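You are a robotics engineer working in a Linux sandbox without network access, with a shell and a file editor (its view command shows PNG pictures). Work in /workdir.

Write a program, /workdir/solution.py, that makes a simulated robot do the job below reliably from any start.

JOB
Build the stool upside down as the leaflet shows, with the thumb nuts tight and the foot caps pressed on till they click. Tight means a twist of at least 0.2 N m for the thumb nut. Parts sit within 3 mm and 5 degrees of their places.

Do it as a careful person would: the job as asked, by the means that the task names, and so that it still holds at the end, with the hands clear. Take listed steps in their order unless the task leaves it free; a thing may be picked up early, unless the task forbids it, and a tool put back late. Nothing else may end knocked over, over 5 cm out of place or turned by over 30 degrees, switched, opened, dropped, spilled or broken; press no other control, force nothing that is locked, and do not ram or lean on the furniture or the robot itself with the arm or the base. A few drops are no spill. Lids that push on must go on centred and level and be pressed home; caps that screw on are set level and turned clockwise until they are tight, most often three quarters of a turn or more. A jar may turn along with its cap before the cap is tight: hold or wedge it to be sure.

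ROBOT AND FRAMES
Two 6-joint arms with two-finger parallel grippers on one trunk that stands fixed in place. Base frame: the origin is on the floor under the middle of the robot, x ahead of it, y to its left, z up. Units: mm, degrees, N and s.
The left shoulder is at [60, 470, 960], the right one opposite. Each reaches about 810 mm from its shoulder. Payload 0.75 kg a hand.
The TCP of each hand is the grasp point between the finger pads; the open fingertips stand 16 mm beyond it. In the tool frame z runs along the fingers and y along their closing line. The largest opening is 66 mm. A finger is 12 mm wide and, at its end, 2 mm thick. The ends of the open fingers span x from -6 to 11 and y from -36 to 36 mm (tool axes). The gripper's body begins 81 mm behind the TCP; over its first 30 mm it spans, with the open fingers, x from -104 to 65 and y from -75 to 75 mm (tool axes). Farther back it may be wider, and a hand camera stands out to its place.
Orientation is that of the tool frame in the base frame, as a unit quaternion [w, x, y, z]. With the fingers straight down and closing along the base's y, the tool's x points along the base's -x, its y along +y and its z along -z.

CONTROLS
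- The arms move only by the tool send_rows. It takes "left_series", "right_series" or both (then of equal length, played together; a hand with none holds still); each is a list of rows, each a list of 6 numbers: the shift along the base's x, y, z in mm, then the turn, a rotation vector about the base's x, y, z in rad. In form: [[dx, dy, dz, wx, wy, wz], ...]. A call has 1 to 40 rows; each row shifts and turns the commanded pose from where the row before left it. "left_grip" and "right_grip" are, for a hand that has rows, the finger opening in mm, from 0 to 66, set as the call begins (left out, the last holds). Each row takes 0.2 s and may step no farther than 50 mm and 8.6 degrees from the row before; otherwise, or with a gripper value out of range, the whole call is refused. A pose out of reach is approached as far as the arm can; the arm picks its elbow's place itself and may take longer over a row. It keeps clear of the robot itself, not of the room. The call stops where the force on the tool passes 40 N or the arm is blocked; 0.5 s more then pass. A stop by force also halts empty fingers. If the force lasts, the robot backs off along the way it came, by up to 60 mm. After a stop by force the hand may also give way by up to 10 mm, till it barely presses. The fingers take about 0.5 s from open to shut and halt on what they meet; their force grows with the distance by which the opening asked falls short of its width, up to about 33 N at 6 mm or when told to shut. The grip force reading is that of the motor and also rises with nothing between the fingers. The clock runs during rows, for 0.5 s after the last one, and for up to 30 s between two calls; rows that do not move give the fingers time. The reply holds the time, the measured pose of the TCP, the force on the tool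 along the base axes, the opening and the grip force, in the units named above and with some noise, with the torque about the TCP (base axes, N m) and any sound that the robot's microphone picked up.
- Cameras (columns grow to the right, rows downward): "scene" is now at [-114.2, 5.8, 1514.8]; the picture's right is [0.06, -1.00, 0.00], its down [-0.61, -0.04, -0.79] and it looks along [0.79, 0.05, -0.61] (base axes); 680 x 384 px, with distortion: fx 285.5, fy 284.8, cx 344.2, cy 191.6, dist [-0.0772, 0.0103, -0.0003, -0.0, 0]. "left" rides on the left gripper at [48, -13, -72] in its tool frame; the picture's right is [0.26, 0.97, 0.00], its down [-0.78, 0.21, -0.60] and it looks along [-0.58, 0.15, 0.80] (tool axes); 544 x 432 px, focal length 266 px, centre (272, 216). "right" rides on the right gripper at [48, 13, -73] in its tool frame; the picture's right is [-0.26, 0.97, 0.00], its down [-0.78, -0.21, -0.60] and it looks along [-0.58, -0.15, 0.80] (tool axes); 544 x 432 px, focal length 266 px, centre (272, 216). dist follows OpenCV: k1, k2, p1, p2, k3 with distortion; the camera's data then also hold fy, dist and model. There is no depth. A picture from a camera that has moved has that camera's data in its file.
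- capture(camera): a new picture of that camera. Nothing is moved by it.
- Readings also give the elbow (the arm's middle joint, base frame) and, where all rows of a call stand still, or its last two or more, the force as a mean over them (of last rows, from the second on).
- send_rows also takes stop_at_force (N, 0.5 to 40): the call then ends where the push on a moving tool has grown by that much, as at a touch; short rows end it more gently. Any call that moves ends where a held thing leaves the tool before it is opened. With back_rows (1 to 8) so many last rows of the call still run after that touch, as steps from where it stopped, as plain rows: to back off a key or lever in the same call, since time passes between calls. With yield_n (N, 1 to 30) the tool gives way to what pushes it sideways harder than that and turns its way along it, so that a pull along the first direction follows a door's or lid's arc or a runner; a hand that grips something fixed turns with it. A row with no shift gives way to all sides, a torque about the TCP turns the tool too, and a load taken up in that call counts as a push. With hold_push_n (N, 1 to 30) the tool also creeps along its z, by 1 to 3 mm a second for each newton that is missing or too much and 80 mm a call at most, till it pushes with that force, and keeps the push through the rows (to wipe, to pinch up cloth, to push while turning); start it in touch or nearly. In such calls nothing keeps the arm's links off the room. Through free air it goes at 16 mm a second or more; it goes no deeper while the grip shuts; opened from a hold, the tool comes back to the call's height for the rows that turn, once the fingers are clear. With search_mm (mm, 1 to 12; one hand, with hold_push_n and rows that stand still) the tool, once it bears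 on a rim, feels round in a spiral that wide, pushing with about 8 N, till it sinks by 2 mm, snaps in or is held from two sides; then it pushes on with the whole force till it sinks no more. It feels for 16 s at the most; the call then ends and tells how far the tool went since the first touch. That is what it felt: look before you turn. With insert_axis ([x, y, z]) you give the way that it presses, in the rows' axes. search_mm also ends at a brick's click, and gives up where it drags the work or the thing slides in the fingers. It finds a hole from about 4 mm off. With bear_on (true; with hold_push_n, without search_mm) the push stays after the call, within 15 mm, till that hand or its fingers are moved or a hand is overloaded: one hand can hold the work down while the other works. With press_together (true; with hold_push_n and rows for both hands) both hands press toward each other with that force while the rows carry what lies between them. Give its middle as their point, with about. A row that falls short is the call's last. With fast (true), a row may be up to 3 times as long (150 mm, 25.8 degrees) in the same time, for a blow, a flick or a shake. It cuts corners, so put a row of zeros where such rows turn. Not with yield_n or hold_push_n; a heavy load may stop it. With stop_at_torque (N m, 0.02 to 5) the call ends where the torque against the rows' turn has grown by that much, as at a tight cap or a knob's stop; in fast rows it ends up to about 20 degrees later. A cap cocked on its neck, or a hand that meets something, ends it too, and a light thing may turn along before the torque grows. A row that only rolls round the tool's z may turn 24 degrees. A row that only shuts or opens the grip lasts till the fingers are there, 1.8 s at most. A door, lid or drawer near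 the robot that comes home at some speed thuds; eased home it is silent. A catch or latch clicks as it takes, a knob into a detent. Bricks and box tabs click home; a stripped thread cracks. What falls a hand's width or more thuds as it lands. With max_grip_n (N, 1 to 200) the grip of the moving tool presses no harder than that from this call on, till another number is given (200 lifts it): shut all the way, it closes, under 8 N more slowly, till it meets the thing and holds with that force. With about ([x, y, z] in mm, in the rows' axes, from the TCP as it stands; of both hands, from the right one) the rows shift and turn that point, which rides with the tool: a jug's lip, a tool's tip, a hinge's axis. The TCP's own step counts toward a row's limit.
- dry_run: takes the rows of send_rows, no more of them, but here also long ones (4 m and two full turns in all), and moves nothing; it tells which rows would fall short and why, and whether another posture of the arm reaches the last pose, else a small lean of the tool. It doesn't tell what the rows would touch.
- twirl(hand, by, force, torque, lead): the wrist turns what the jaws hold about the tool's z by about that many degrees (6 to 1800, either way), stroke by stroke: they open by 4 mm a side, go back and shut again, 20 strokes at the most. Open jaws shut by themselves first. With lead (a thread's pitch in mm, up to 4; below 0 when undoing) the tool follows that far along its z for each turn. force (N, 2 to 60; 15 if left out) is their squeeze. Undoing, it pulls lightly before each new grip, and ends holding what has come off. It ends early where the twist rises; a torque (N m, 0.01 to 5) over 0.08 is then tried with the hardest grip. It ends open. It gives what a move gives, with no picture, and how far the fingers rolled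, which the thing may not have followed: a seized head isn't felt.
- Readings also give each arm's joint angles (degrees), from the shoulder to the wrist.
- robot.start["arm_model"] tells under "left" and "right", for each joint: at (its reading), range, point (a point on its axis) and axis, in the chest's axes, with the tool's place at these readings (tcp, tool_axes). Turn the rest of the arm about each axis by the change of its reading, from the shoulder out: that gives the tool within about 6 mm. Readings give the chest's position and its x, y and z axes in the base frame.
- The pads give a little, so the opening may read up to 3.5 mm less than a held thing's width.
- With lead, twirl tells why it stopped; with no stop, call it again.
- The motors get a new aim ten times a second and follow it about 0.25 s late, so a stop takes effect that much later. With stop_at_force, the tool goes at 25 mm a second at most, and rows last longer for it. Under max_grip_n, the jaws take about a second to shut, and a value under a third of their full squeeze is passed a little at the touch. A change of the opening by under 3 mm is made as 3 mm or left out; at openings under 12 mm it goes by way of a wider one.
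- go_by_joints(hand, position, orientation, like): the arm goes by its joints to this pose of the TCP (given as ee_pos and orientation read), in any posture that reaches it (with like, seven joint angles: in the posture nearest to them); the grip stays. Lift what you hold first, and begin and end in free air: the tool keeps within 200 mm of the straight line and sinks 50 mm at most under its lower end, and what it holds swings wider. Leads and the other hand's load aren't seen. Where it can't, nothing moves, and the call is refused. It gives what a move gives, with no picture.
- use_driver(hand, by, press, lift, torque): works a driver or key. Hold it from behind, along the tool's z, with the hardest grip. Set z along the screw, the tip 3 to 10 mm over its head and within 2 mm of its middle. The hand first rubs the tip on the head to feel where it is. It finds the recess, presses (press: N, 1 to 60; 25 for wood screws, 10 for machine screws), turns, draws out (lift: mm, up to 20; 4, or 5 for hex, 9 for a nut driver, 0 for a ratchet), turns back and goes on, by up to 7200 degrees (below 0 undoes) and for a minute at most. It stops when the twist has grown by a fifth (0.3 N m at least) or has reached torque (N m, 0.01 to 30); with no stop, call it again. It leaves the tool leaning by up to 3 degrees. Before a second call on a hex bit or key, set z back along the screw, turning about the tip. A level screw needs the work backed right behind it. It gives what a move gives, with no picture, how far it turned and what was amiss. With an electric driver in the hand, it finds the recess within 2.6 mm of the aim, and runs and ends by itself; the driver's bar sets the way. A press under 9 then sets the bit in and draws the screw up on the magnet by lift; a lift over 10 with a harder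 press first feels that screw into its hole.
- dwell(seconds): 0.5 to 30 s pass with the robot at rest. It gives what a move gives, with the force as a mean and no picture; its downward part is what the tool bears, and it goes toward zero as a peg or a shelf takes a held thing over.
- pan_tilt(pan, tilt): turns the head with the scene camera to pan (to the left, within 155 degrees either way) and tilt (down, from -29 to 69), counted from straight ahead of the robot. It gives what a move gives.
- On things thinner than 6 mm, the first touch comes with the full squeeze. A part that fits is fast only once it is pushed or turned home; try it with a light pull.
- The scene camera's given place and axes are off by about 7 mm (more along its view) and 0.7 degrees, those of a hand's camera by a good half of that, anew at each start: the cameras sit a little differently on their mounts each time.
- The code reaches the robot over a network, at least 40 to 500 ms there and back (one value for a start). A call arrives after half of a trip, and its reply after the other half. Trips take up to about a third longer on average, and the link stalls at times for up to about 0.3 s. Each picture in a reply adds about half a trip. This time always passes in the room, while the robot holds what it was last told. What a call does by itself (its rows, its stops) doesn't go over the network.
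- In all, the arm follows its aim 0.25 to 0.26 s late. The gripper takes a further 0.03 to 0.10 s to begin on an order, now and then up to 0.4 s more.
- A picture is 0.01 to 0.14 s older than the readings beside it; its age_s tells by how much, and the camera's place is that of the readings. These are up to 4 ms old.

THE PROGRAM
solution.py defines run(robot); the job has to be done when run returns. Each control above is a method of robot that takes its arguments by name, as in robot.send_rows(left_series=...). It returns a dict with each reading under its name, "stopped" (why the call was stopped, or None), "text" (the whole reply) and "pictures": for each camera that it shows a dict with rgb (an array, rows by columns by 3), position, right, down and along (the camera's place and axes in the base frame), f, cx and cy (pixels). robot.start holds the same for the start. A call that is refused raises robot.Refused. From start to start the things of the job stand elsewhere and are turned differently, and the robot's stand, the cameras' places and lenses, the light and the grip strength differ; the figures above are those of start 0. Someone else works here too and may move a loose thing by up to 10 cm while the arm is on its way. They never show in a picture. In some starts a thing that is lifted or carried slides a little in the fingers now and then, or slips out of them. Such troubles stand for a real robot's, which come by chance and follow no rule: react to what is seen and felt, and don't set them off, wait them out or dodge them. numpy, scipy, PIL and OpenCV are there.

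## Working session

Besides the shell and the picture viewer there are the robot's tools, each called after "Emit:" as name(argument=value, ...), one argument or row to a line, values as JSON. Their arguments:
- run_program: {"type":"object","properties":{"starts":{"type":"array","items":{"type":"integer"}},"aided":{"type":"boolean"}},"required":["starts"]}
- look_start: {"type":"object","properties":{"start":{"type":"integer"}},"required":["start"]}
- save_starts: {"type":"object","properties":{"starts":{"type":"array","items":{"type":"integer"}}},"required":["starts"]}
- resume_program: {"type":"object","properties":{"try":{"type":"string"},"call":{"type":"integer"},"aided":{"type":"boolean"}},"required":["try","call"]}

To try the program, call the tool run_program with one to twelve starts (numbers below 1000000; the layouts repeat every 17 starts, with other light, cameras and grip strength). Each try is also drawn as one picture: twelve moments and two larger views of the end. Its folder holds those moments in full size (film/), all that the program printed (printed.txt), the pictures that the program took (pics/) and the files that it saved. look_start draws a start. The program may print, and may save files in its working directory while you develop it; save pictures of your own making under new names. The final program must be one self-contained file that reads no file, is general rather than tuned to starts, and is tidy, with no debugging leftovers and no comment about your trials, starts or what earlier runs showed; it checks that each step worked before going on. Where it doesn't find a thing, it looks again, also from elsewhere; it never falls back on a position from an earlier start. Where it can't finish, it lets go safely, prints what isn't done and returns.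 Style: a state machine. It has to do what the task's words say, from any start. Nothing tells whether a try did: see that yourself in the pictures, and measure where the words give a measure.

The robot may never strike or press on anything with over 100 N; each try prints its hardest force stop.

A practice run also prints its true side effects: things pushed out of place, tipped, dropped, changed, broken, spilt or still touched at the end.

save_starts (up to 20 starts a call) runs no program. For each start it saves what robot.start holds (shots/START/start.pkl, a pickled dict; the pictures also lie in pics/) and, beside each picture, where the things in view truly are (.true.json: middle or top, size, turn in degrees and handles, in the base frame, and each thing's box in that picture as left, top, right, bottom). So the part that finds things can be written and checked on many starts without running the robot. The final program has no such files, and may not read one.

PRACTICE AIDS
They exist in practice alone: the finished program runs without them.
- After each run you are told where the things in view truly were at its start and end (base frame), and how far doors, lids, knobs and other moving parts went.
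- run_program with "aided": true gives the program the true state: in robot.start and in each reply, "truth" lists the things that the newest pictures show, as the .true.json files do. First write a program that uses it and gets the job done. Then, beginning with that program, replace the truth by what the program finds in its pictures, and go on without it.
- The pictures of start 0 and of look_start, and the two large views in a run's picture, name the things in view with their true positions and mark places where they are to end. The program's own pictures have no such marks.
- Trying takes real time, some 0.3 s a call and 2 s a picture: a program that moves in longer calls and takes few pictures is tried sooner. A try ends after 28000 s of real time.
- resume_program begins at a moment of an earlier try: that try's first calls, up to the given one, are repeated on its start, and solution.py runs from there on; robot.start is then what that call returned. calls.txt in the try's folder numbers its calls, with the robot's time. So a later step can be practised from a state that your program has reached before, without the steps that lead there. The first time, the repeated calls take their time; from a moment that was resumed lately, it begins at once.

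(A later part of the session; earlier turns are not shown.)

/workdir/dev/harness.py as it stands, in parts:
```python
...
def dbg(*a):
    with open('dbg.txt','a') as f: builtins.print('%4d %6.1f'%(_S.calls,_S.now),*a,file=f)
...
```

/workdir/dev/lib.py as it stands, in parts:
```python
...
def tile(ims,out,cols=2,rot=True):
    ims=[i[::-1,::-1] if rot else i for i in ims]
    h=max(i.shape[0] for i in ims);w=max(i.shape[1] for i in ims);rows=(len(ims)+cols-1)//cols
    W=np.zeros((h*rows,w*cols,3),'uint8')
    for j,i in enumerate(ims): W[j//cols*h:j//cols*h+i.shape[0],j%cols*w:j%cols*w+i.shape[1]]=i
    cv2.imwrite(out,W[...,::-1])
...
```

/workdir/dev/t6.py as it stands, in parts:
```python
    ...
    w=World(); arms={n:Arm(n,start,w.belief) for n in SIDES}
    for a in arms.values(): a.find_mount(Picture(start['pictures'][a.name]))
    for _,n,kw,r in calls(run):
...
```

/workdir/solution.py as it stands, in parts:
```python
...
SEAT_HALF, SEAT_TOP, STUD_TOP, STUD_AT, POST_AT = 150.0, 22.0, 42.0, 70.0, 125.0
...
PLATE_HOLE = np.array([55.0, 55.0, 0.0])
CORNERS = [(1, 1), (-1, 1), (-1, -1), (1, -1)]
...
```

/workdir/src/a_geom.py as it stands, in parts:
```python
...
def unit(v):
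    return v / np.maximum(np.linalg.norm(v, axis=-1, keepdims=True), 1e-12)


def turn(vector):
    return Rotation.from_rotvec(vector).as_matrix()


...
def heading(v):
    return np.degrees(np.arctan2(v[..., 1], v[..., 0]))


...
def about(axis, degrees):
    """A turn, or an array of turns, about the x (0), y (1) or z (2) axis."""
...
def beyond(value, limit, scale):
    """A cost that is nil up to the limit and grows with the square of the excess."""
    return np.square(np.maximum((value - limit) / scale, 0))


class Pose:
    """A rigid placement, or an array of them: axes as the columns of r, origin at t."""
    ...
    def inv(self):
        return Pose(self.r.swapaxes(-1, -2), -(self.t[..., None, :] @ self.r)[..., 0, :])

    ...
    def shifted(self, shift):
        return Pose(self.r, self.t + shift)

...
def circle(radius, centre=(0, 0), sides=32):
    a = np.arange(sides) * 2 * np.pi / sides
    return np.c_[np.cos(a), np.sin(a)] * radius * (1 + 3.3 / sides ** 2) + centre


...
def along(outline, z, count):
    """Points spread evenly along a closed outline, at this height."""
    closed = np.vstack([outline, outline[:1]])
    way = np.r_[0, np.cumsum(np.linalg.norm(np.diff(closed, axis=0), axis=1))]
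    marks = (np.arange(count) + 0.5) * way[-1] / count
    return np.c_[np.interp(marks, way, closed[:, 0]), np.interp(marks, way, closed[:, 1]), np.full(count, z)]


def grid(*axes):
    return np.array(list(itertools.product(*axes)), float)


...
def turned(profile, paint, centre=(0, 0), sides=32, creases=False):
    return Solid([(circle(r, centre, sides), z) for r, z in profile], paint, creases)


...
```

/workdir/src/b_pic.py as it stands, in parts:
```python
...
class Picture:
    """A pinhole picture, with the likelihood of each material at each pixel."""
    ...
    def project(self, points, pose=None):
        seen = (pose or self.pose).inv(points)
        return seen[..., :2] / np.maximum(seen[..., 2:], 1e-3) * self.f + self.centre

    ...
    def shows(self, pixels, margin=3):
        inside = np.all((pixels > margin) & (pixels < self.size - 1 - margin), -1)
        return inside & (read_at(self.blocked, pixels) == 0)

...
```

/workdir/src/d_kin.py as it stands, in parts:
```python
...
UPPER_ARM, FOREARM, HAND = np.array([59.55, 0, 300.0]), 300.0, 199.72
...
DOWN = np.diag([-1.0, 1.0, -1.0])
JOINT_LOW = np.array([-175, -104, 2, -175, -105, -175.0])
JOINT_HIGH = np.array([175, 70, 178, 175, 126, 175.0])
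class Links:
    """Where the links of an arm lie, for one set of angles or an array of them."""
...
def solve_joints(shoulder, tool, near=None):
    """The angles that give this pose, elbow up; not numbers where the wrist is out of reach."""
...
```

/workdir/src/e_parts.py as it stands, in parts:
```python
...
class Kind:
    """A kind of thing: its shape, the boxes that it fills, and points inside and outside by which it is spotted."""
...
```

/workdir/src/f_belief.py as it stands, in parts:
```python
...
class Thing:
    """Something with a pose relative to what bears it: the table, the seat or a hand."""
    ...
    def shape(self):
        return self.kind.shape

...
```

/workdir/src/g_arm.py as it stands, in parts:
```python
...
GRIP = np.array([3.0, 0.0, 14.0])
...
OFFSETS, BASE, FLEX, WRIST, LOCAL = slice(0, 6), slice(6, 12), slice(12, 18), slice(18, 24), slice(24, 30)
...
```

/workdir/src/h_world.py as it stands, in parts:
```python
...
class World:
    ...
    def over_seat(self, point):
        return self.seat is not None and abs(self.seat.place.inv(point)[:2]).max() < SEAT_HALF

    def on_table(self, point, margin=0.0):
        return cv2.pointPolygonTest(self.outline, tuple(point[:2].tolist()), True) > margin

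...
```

View /workdir/v/top1.png

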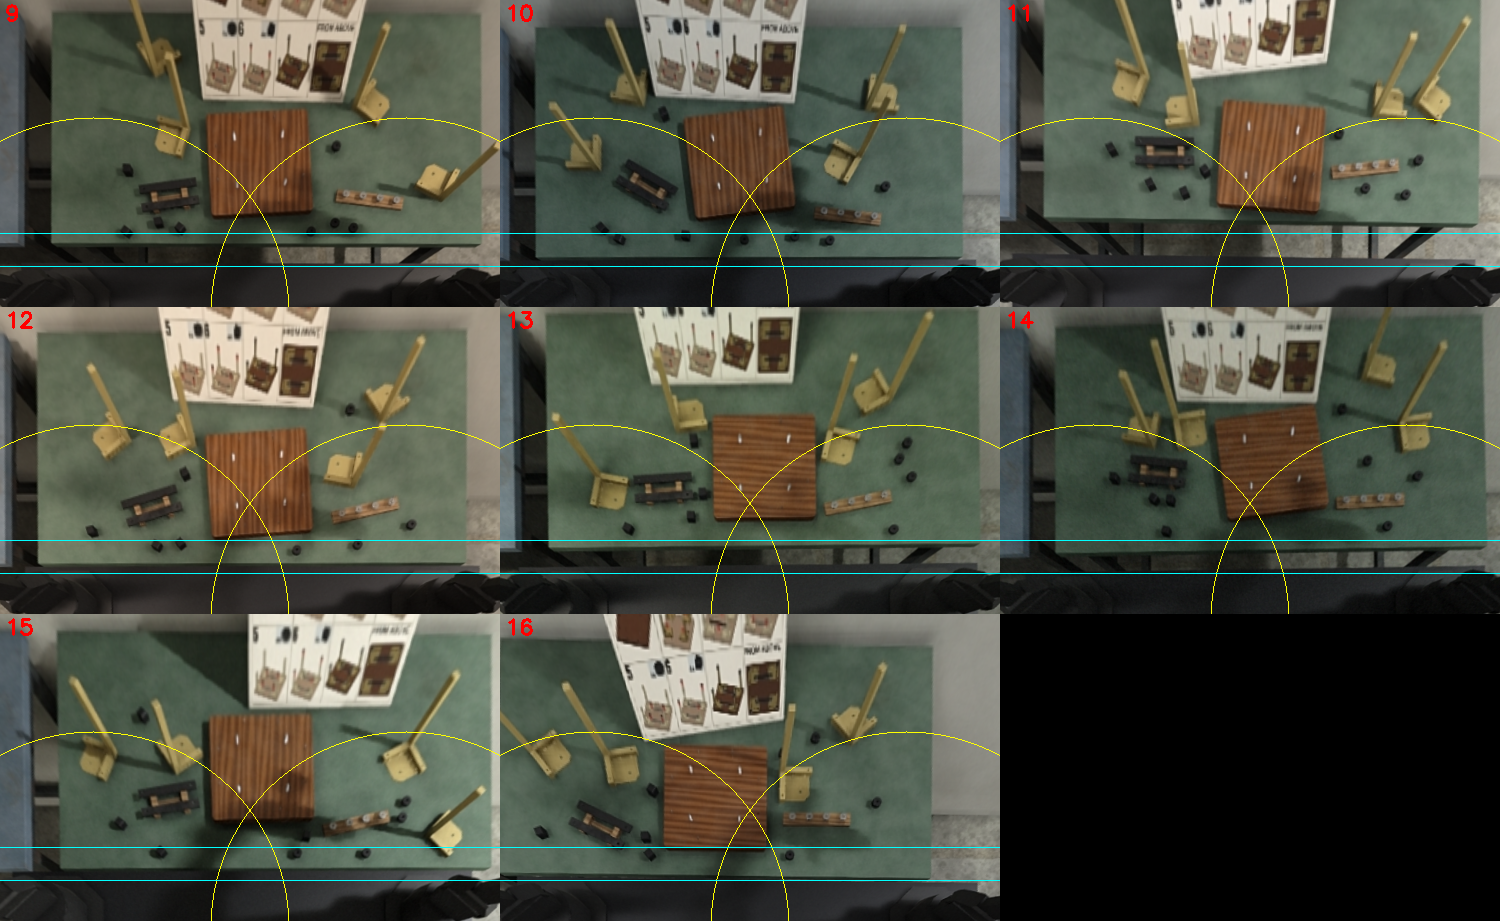

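```bash
cd /workdir; cp -r src /tmp/src_old; cat > src/i_room.py <<'E'


# ---------------------------------------------------------------- keeping clear

ROBOT = Kind("robot", 0, [(-400, 190, -700, 700, 0, 835), (-60, 135, 400, 540, 835, 1020), (-60, 135, -540, -400, 835, 1020)])
BODY_BEADS = [*((0, y, -97, 19) for y in np.linspace(-58, 58, 7)), (-80, 0, -118, 31), (-42, 0, -120, 26), (35, 0, -103, 22),
              (0, 0, -135, 38), (0, 0, -170, 36), (0, 0, -200, 38)]
FOREARM_SHARES, FOREARM_RADIUS = np.linspace(0.12, 0.85, 7), 30.0
DETOURS = grid((0, 60, 130, 220), (-90, 0, 90), (0, 40, 90, 150, 220))


def hand_beads(arm, width):
    """Spheres (x, y, z, radius) that fill the hand, in the tool's frame."""
    beads = [*BODY_BEADS, (48, -13 * arm.side, -83, 17)]
    for depth, side in itertools.product((1.3, 4.5, 9, 15, 22, 31, 42, 55, 70), (1, -1)):
        radius = 1.15 + 0.17 * depth
        for x in np.linspace(-1.9 - 0.363 * depth + radius, 8.2 + 0.2 * depth - radius, 3):
            beads.append((x, side * (width / 2 + 0.1 * depth + radius), 16.3 - depth, radius))
    return np.array(beads)


def thing_beads(kind, pose):
    """Spheres that fill a thing at this pose."""
    beads = []
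    for box in kind.boxes:
        radius = np.ptp(box, axis=1).min() / 2
        axes = [np.linspace(low + radius, high - radius, math.ceil((high - low - 2 * radius) / 20) + 1) for low, high in box]
        beads += [(*point, radius) for point in pose(grid(*axes))]
    return np.array(beads)


def awkwardness(q):
    """The cost of a posture: stretched out, with the wrist straight, or near a joint's end."""
    cost = beyond(-q[..., 2], -50, 12) + beyond(-q[..., 2], -28, 1.5) + beyond(-q[..., 4], -35, 7) + beyond(abs(q[..., 3]), 70, 30)
    cost += np.sum(beyond(q, JOINT_HIGH - 16, 4) + beyond(-q, -JOINT_LOW - 16, 4), -1)
    return np.where(np.isnan(cost), np.inf, cost)


class Room:
    """What stands in the way of an arm."""

    def __init__(self, things, floor):
        self.floor = floor
        self.solids = [(ROBOT, Pose()), *((t.kind, t.place) for t in things)]

    def gaps(self, points):
        """How far each point is from the nearest thing, 100 mm at most."""
        flat = points.reshape(-1, 3)
        gaps = np.minimum(flat[:, 2] - self.floor, 100)
        for kind, place in self.solids:
            corners = place(kind.corners)
            near = np.arange(len(flat))
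            for axis in (2, 1, 0):
                values = flat[near, axis]
                near = near[(values > corners[:, axis].min() - 70) & (values < corners[:, axis].max() + 70)]
            local = place.inv(flat[near])[:, None]
            out = np.maximum(kind.boxes[..., 0] - local, local - kind.boxes[..., 1])
            gaps[near] = np.minimum(gaps[near], np.min(np.linalg.norm(np.maximum(out, 0), axis=2) + np.minimum(out.max(2), 0), 1))
        return gaps.reshape(points.shape[:-1])

    def crowding(self, points, radii):
        """The cost of spheres lying nearer to things than is safe; the larger ones need more room."""
        want = 1.2 + 0.45 * radii
        short = np.max(1 - (self.gaps(points) - radii) / want, -1)
        return beyond(short, 0, 0.35) + beyond(short, 0.85, 0.05)

    def rate(self, arm, q, beads):
        """The cost of each posture, with the hand and the forearm among the things."""
        cost = awkwardness(q)
        fair = cost < 25
        cost[fair] += self.crowding(*arm_beads(arm, q[fair], beads))
        return cost


def arm_beads(arm, q, beads):
    """The centres and radii of the spheres of the hand and the forearm."""
    links = Links(arm.shoulder, q)
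    forearm = links.wrist[..., None, :] + FOREARM_SHARES[:, None] * (links.elbow - links.wrist)[..., None, :]
    return np.concatenate([links.tool(beads[:, :3]), forearm], -2), np.r_[beads[:, 3], np.full(len(FOREARM_SHARES), FOREARM_RADIUS)]


class Route:
    """A way for an arm from where it is to a posture, by two points at most that are raised or drawn in."""

    def __init__(self, room, arm, goal, beads, upright=None):
        self.room, self.arm, self.beads, self.upright = room, arm, beads, upright
        start, goal = arm.q + arm.errors[OFFSETS], goal + arm.errors[OFFSETS]
        outs, ins = self._detours(start), self._detours(goal)
        leaving, arriving = self._cost(self._between(start, outs, 9)), self._cost(self._between(ins, goal, 9))
        tips = [Links(arm.shoulder, q).tool.t for q in (outs, ins)]
        least = leaving[:, None] + arriving + np.linalg.norm(tips[0][:, None] - tips[1], axis=2)
        best, corners = np.inf, (start, goal)
        for i, j in np.transpose(np.unravel_index(np.argsort(least, axis=None)[:400], least.shape)):
            if least[i, j] > 0.8 * best:
                break
            cost = leaving[i] + arriving[j] + self._cost(self._between(outs[i], ins[j], self._count(outs[i], ins[j], 3.0)))
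            if cost < best:
                best, corners = cost, (start, outs[i], ins[j], goal)
        self.q = np.vstack([self._between(a, b, self._count(a, b, 1.0)) for a, b in zip(corners, corners[1:])])
        self.steps, self.gaps = self._measure(self.q)

    def _detours(self, q):
        tool = Links(self.arm.shoulder, q).tool
        shifts = DETOURS @ about(2, heading(self.arm.shoulder - tool.t)).T
        found = solve_joints(self.arm.shoulder, Pose(np.tile(tool.r, (len(shifts), 1, 1)), tool.t + shifts), q)
        return np.vstack([q, found[shifts.any(1) & (awkwardness(found) < 12)]])

    @staticmethod
    def _count(a, b, degrees):
        return int(np.max(abs(b - a) * (1, 1, 1, 0.5, 0.5, 0.3)) / degrees) + 3

    def _between(self, a, b, count):
        """Postures from a to b, with the wrist turned so that what has to stay upright does."""
        q = a[..., None, :] + np.linspace(0, 1, count)[:, None] * (b - a)[..., None, :]
        if self.upright is None:
            return q
        links = Links(self.arm.shoulder, q)
        r = turn(np.cross(links.tool.r @ self.upright, Z).reshape(-1, 3)).reshape(links.tool.r.shape) @ links.tool.r
        righted = solve_joints(self.arm.shoulder, Pose(r, links.wrist + HAND * r[..., 2]), q)
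        return np.where(np.isnan(righted), q, righted)

    def _measure(self, q):
        points, radii = arm_beads(self.arm, q, self.beads)
        return np.linalg.norm(np.diff(points, axis=-3), axis=-1).max(-1), np.min(self.room.gaps(points) - radii, -1)

    def _cost(self, q):
        steps, gaps = self._measure(q)
        danger = beyond(-gaps, -30, 10) + 8 * beyond(-gaps, -10, 3) + 0.2 * awkwardness(q)
        return np.sum(steps * (1 + (danger[..., 1:] + danger[..., :-1]) / 2), -1)

    def path(self, fastest):
        """The joint readings for each row: slow near things and at both ends."""
        way = np.r_[0, np.cumsum(self.steps)]
        speed = np.clip(10 + 0.9 * ndimage.minimum_filter1d(self.gaps, 9), 12, fastest)
        speed = np.minimum(speed, 5 + np.sqrt(22 * np.minimum(way, way[-1] - way)))
        times = np.r_[0, np.cumsum(2 * self.steps / (speed[1:] + speed[:-1]))]
        marks = np.linspace(0, times[-1], int(times[-1]) + 2)[1:]
        return list(np.transpose([np.interp(marks, times, angles) for angles in self.q.T]) - self.arm.errors[OFFSETS])
E
cat > src/k_plan.py <<'E'


# ---------------------------------------------------------------- choosing grasps and moves

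class Handling:
    """How a kind of thing is gripped: at what height and width, how many ways round, and how far the hand may lean."""

    def __init__(self, height, width, opening, turns, most_tilt, ease, entry=0.0, weight=0.0, standoff=45.0, offsets=(0,), watched=()):
        self.width, self.opening, self.ease, self.entry, self.weight, self.standoff = width, opening, ease, entry, weight, standoff
        self.watched = np.reshape(watched, (-1, 3))
        self.yaws = np.arange(turns) * (360 // turns)
        self.tilts, self.offsets = grid(range(-most_tilt, most_tilt + 1, 5), offsets).T
        leaning = Pose(about(1, self.tilts) @ DOWN, self.offsets[:, None] * X + height * Z) * Pose(None, -GRIP)
        self.grasps = Pose(about(2, self.yaws)[:, None]) * leaning


HANDLING = {
    SEAT: Handling(0, 5.3, 24, 24, 40, 20),
    LEG: Handling(130, 16, 45, 4, 70, 30, entry=20, weight=6.5, standoff=75,
                  watched=[(0, 0, 8), (40, 0, 16), (0, 40, 16), (85, 0, 16), (0, 85, 16), PLATE_HOLE]),
    STRAP: Handling(3, 23.5, 40, 2, 50, 22, entry=17, weight=1.5, offsets=(-28, -14, 0, 14, 28), watched=[(-70, 0, 5), (70, 0, 5)]),
    WASHER: Handling(1, 18.6, 32, 24, 50, 18, entry=12),
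    NUT: Handling(11, 25.1, 38, 24, 45, 18, entry=10),
    CAP: Handling(15, 21.3, 36, 4, 50, 22, entry=18)}
RELAY_COST, WORST_COST, NUT_REACH = 4.0, 60.0, 655.0
STUDS = np.c_[CORNERS * STUD_AT, np.full(4, 33.0)]


class Move:
    """One arm takes a thing with this grasp and leaves it at the goal."""

    def __init__(self, cost, arm, thing, grasp, goal):
        self.cost, self.arm, self.thing, self.grasp, self.goal = cost, arm, thing, grasp, goal
        self.slot = None


def cheapest(options):
    return min(options, key=lambda option: option.cost)


class Planner:
    """Rates grasps by posture and room, and puts moves together from them."""

    def __init__(self, world, arms, start):
        self.world, self.arms = world, arms
        self.handicaps = {(arm, kind): self._handicap(arm, kind, start["pictures"][arm.name]) for arm in arms for kind in HANDLING}

    @staticmethod
    def _handicap(arm, kind, data):
        """The cost of each grasp wherever the thing is: how near the hand comes to it, and how little the camera sees of it."""
        handling = HANDLING[kind]
        cost = 0.15 * (handling.offsets / 14) ** 2 + beyond(-handling.tilts, 10, 45) + np.zeros((len(handling.yaws), 1))
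        if kind is LEG:
            beads = hand_beads(arm, handling.opening)
            room = Room([Thing(Pose(None, 2000 * X), None, kind)], -np.inf)
            cost += room.crowding(handling.grasps(beads[:, :3]) + 2000 * X, beads[:, 3])
        if len(handling.watched):
            picture = Picture(data)
            arm.mask_fingers(picture, handling.width)
            cost += 2.5 * (1 - picture.shows(picture.project(arm.place(handling.grasps.inv(handling.watched)))).mean(-1))
        return cost

    def room(self, without=None):
        return Room([t for t in self.world.things if t is not without and t.bearer not in self.arms], self.world.table.place.t[2])

    def ratings(self, arm, kind, place, room=None, flat=False):
        """The cost of each grasp on a thing at this place, or at each of these places."""
        handling = HANDLING[kind]
        tools = Pose(place.r[..., None, None, :, :], place.t[..., None, None, :]) * handling.grasps
        lean = 180 - tools.lean
        cost = self.handicaps[arm, kind] + (lean / handling.ease) ** 2 + (flat and kind is WASHER) * beyond(lean, 15, 5)
        rise = 4 + (kind is WASHER) * 5 * np.sin(np.radians(lean))[..., None]
        poses = tools.shifted(rise * Z), tools.shifted((handling.entry + 28) * Z), tools * Pose(None, -handling.standoff * Z)
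        q = np.stack([solve_joints(arm.shoulder, pose) for pose in poses]) - arm.errors[OFFSETS] * (0, 0, 0, 1, 1, 1)
        if room is None:
            return cost + awkwardness(q).max(0)
        return cost + room.rate(arm, q, hand_beads(arm, handling.opening)).max(0)

    @staticmethod
    def _pairs(kind, first, second):
        """The cost of each way to take a thing at one place and leave it at another."""
        yaws = HANDLING[kind].yaws
        barred = np.where((yaws - yaws[:, None]) % (kind.period or 1), np.inf, 0)
        return first[..., :, None, :] + second[..., None, :, :] + barred[..., None]

    def _move(self, arm, thing, goal, first, second):
        handling, costs = HANDLING[thing.kind], self._pairs(thing.kind, first, second)
        i, j, style = np.unravel_index(np.argmin(costs), costs.shape)
        cost = min(costs[i, j, style], 1e3) + np.linalg.norm(goal.t - thing.place.t) / 400
        return Move(cost, arm, thing, handling.grasps[i, style], goal * Pose(about(2, handling.yaws[j] - handling.yaws[i])))

    def _takes(self, thing):
        room = self.room(thing)
        return {arm: self.ratings(arm, thing.kind, thing.place, room, self.world.lies_flat(thing)) for arm in self.arms}

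    def next_move(self, things, slots):
        """Shares the things out among the slots and returns the move to make first: into a slot, or to a spot on the way."""
        kind, seat = things[0].kind, self.world.seat.place
        takes = {thing: self._takes(thing) for thing in things}
        leaves = {slot: {arm: self.ratings(arm, kind, seat * slot.pose, self.room(slot.tried)) for arm in self.arms} for slot in slots}
        direct = [[cheapest(self._move(arm, thing, seat * slot.pose, takes[thing][arm], leaves[slot][arm]) for arm in self.arms)
                   for slot in slots] for thing in things]
        apart = [[min(c.min() for c in takes[thing].values()) + min(c.min() for c in leaves[slot].values())
                  + np.linalg.norm(thing.place.t - seat(slot.pose.t)) / 100 + RELAY_COST for slot in slots] for thing in things]
        costs = np.minimum([[move.cost for move in row] for row in direct], apart)
        pairs = zip(*optimize.linear_sum_assignment(costs))
        i, j = min(pairs, key=lambda pair: costs[pair] - seat(slots[pair[1]].pose.t)[0] / (10 if kind is LEG else 100))
        move = direct[i][j]
        move.slot = slots[j]
        dbg("  direct", kind.name, things[i].place.t, "->", move.goal.t, move.arm.name, "%.1f" % move.cost, "apart %.1f" % apart[i][j])  #DBG
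        if move.cost < apart[i][j] - np.linalg.norm(move.goal.t - things[i].place.t) / 100 + 2:
            return move
        return cheapest([move, self.to_spot(things[i], leaves[slots[j]])])

    def _spots(self, thing, room, keep_out):
        """Free places on the table and the seat, with the thing turned in several ways."""
        world, kind = self.world, thing.kind
        points = grid(range(250, 660, 30), range(-570, 571, 30), [world.table.place.t[2]])
        points = np.array([p for p in points if not world.over_seat(p) and world.on_table(p, 25 + kind.radius)]).reshape(-1, 3)
        if keep_out is None and kind is not LEG:
            points = np.vstack([points, world.seat.place(grid(range(-120, 121, 20), range(-120, 121, 20), [SEAT_TOP]))])
        if keep_out is not None:
            points = points[[not keep_out(p, kind.radius + 10) for p in points]]
        levels = points[:, None] + along(circle(kind.radius + 12), 0, 16) * np.array([0.0, 0.5, 1])[:, None, None, None]
        points = points[(room.gaps(levels + 3 * Z).min((0, 2)) > 2.5) & (room.gaps(points + (kind.radius + 9) * Z) > kind.radius + 8)]
        yaws = np.arange(0, kind.period or 1, 30)
        middles = Pose(np.tile(about(2, yaws), (len(points), 1, 1)), np.repeat(points, len(yaws), 0))
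        return middles * Pose(None, -kind.middle * (1, 1, 0))

    def to_spot(self, thing, leaves=None, keep_out=None):
        """The move to the free spot from which the thing is best taken on."""
        kind, room, takes = thing.kind, self.room(thing), self._takes(thing)

        def onward(there):
            if leaves is None:
                return np.min([costs.min((-2, -1)) for costs in there.values()], 0)
            return np.min([self._pairs(kind, there[arm], leaves[arm]).min((-3, -2, -1)) for arm in self.arms], 0)

        spots = self._spots(thing, room, keep_out)
        there = {arm: self.ratings(arm, kind, spots, None, True) for arm in self.arms}
        rough = np.min([self._pairs(kind, takes[arm], there[arm]).min((-3, -2, -1)) for arm in self.arms], 0) + onward(there)
        rough += np.linalg.norm(spots.t - thing.place.t, axis=1) / 400
        best = Move(np.inf, None, thing, None, None)
        for k in np.argsort(rough)[:40]:
            if rough[k] + RELAY_COST + 0.5 > best.cost:
                break
            there = {arm: self.ratings(arm, kind, spots[k], room, True) for arm in self.arms}
            move = cheapest(self._move(arm, thing, spots[k], takes[arm], there[arm]) for arm in self.arms)
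            move.cost += onward(there) + RELAY_COST
            best = cheapest([best, move])
        return best

    def stud_reach(self, shifts):
        """How far the worst stud is from its nearer shoulder, after each of these shifts of the seat."""
        studs = self.world.seat.place(STUDS) + np.asarray(shifts)[..., None, :]
        return np.min([np.linalg.norm((studs - arm.shoulder)[..., :2], axis=-1) for arm in self.arms], 0).max(-1)

    def swept_gap(self, points, shifts):
        """How near the seat's rim comes to these points along each of these shifts."""
        ways = np.linspace(0.2, 1, 5)[:, None, None] * np.asarray(shifts)[..., None, None, :]
        return np.min(abs(self.world.seat.place.inv(points - ways)[..., :2]).max(-1), (-2, -1)) - SEAT_HALF

    def seat_shift(self):
        """The shift that brings all studs within reach, and the things that stand in its way."""
        world, shifts = self.world, grid(range(-200, 1, 10), range(-120, 121, 10), [0])
        front = world.seat.place(grid((-150, 150), (-150, 150), [0])) + shifts[:, None]
        overhang = np.array([-min(world.inside_table(corner) for corner in corners) for corners in front])
        cost = np.linalg.norm(shifts, axis=1) / 40 + beyond(self.stud_reach(shifts), NUT_REACH - 10, 5)
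        cost += beyond(overhang, 10, 20) + beyond(-front[..., 0].min(1), -255, 10)
        in_the_way = {}
        for thing in world.things:
            if thing.bearer is world.table and thing is not world.seat:
                beads = thing_beads(thing.kind, thing.place)
                beads = beads[beads[:, 2] - beads[:, 3] < world.table.place.t[2] + SEAT_TOP + 5]
                gap = self.swept_gap(beads[:, :3], shifts) - beads[:, 3].max()
                want = min(16, self.swept_gap(beads[:, :3], np.zeros(3)) - beads[:, 3].max() - 2)
                if thing.kind in (LEG, NUT, CAP):
                    in_the_way[thing] = gap < want
                    cost += 1.5 * (gap < want)
                else:
                    cost += beyond(-gap, -want, 3)
        best = np.argmin(cost)
        return shifts[best], [thing for thing, hit in in_the_way.items() if hit[best]]

    def stud_pinch(self, stud):
        """The arm and the grasp, in the seat's frame, with which this stud is best pinched."""
        seat, options = self.world.seat, []
        for arm in self.arms:
            costs = self.ratings(arm, SEAT, seat.place * Pose(None, stud), self.room())
            grasp = Pose(None, stud) * HANDLING[SEAT].grasps[np.unravel_index(np.argmin(costs), costs.shape)]
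            options.append(Move(costs.min(), arm, seat, grasp, None))
        return cheapest(options)

    def strokes(self, nut):
        """The arm, the tool's pose in mid stroke and the stroke's angle with which the nut is best turned."""
        tilts, bearings = np.vstack([(0, 0), grid((5, 10, 14, 18, 21), range(0, 360, 20))]).T
        leans = about(2, bearings) @ about(1, tilts) @ about(2, -bearings) @ DOWN
        rolled = Pose(leans[:, None] @ about(2, np.arange(0, 360, 10)), nut.place((0, 0, 11))) * Pose(None, -GRIP * Z)
        room, best = self.room(nut), (np.inf, None, None, 0)
        for arm in self.arms:
            beads = hand_beads(arm, HANDLING[NUT].opening)
            low, high, back = (room.rate(arm, solve_joints(arm.shoulder, pose) - arm.errors[OFFSETS] * (0, 0, 0, 1, 1, 1), beads)
                               for pose in (rolled.shifted(-5 * Z), rolled, rolled * Pose(None, -45 * Z)))
            for count in (5, 7, 9, 11, 13):
                angle = 10 * (count - 1)
                costs = np.maximum(ndimage.maximum_filter1d(np.minimum(np.maximum(low, high), 1e3), count, 1, mode="wrap"), back)
                costs += (tilts[:, None] / 14) ** 2 + 250 / angle
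                index = np.unravel_index(np.argmin(costs), costs.shape)
                best = min(best, (costs[index], arm, rolled[index], angle), key=lambda option: option[0])
        dbg("  strokes", "%.1f" % best[0], best[1].name, "tilt %.0f" % (180 - best[2].lean), best[3])  #DBG
        return best[1:]

    def view(self, point, shunned=()):
        """An arm and a pose of its tool from which its camera sees this point, away from the places that are shunned."""
        yaws, tilts, ranges = grid(range(0, 360, 30), range(-45, 46, 15), (170, 240, 320)).T
        ahead = ranges[:, None] * (-0.24, 0, 0.97) + (48, 0, -72)
        tools = Pose(about(2, yaws) @ about(1, tilts) @ DOWN, point) * Pose(None, -ahead)
        eyes, room = tools((48, 0, -72)), self.room()
        sight_lines = point + unit(eyes - point)[:, None] * np.arange(30, 260, 8)[:, None]
        cost = ranges / 100 + beyond(-unit(eyes - point)[:, 2], -0.9, 0.15) + 6 * (room.gaps(sight_lines).min(1) < 5)
        cost += sum(4.0 * (np.linalg.norm(eyes - eye, axis=1) < 90) for eye in shunned)
        options = []
        for arm in self.arms:
            costs = cost + room.rate(arm, solve_joints(arm.shoulder, tools), hand_beads(arm, 66) + (0, 0, 0, 12)) + 1.5 * arm.parked
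            options.append(Move(costs.min(), arm, None, None, tools[np.argmin(costs)]))
        return cheapest(options)
E
```

```text
(no output)
```

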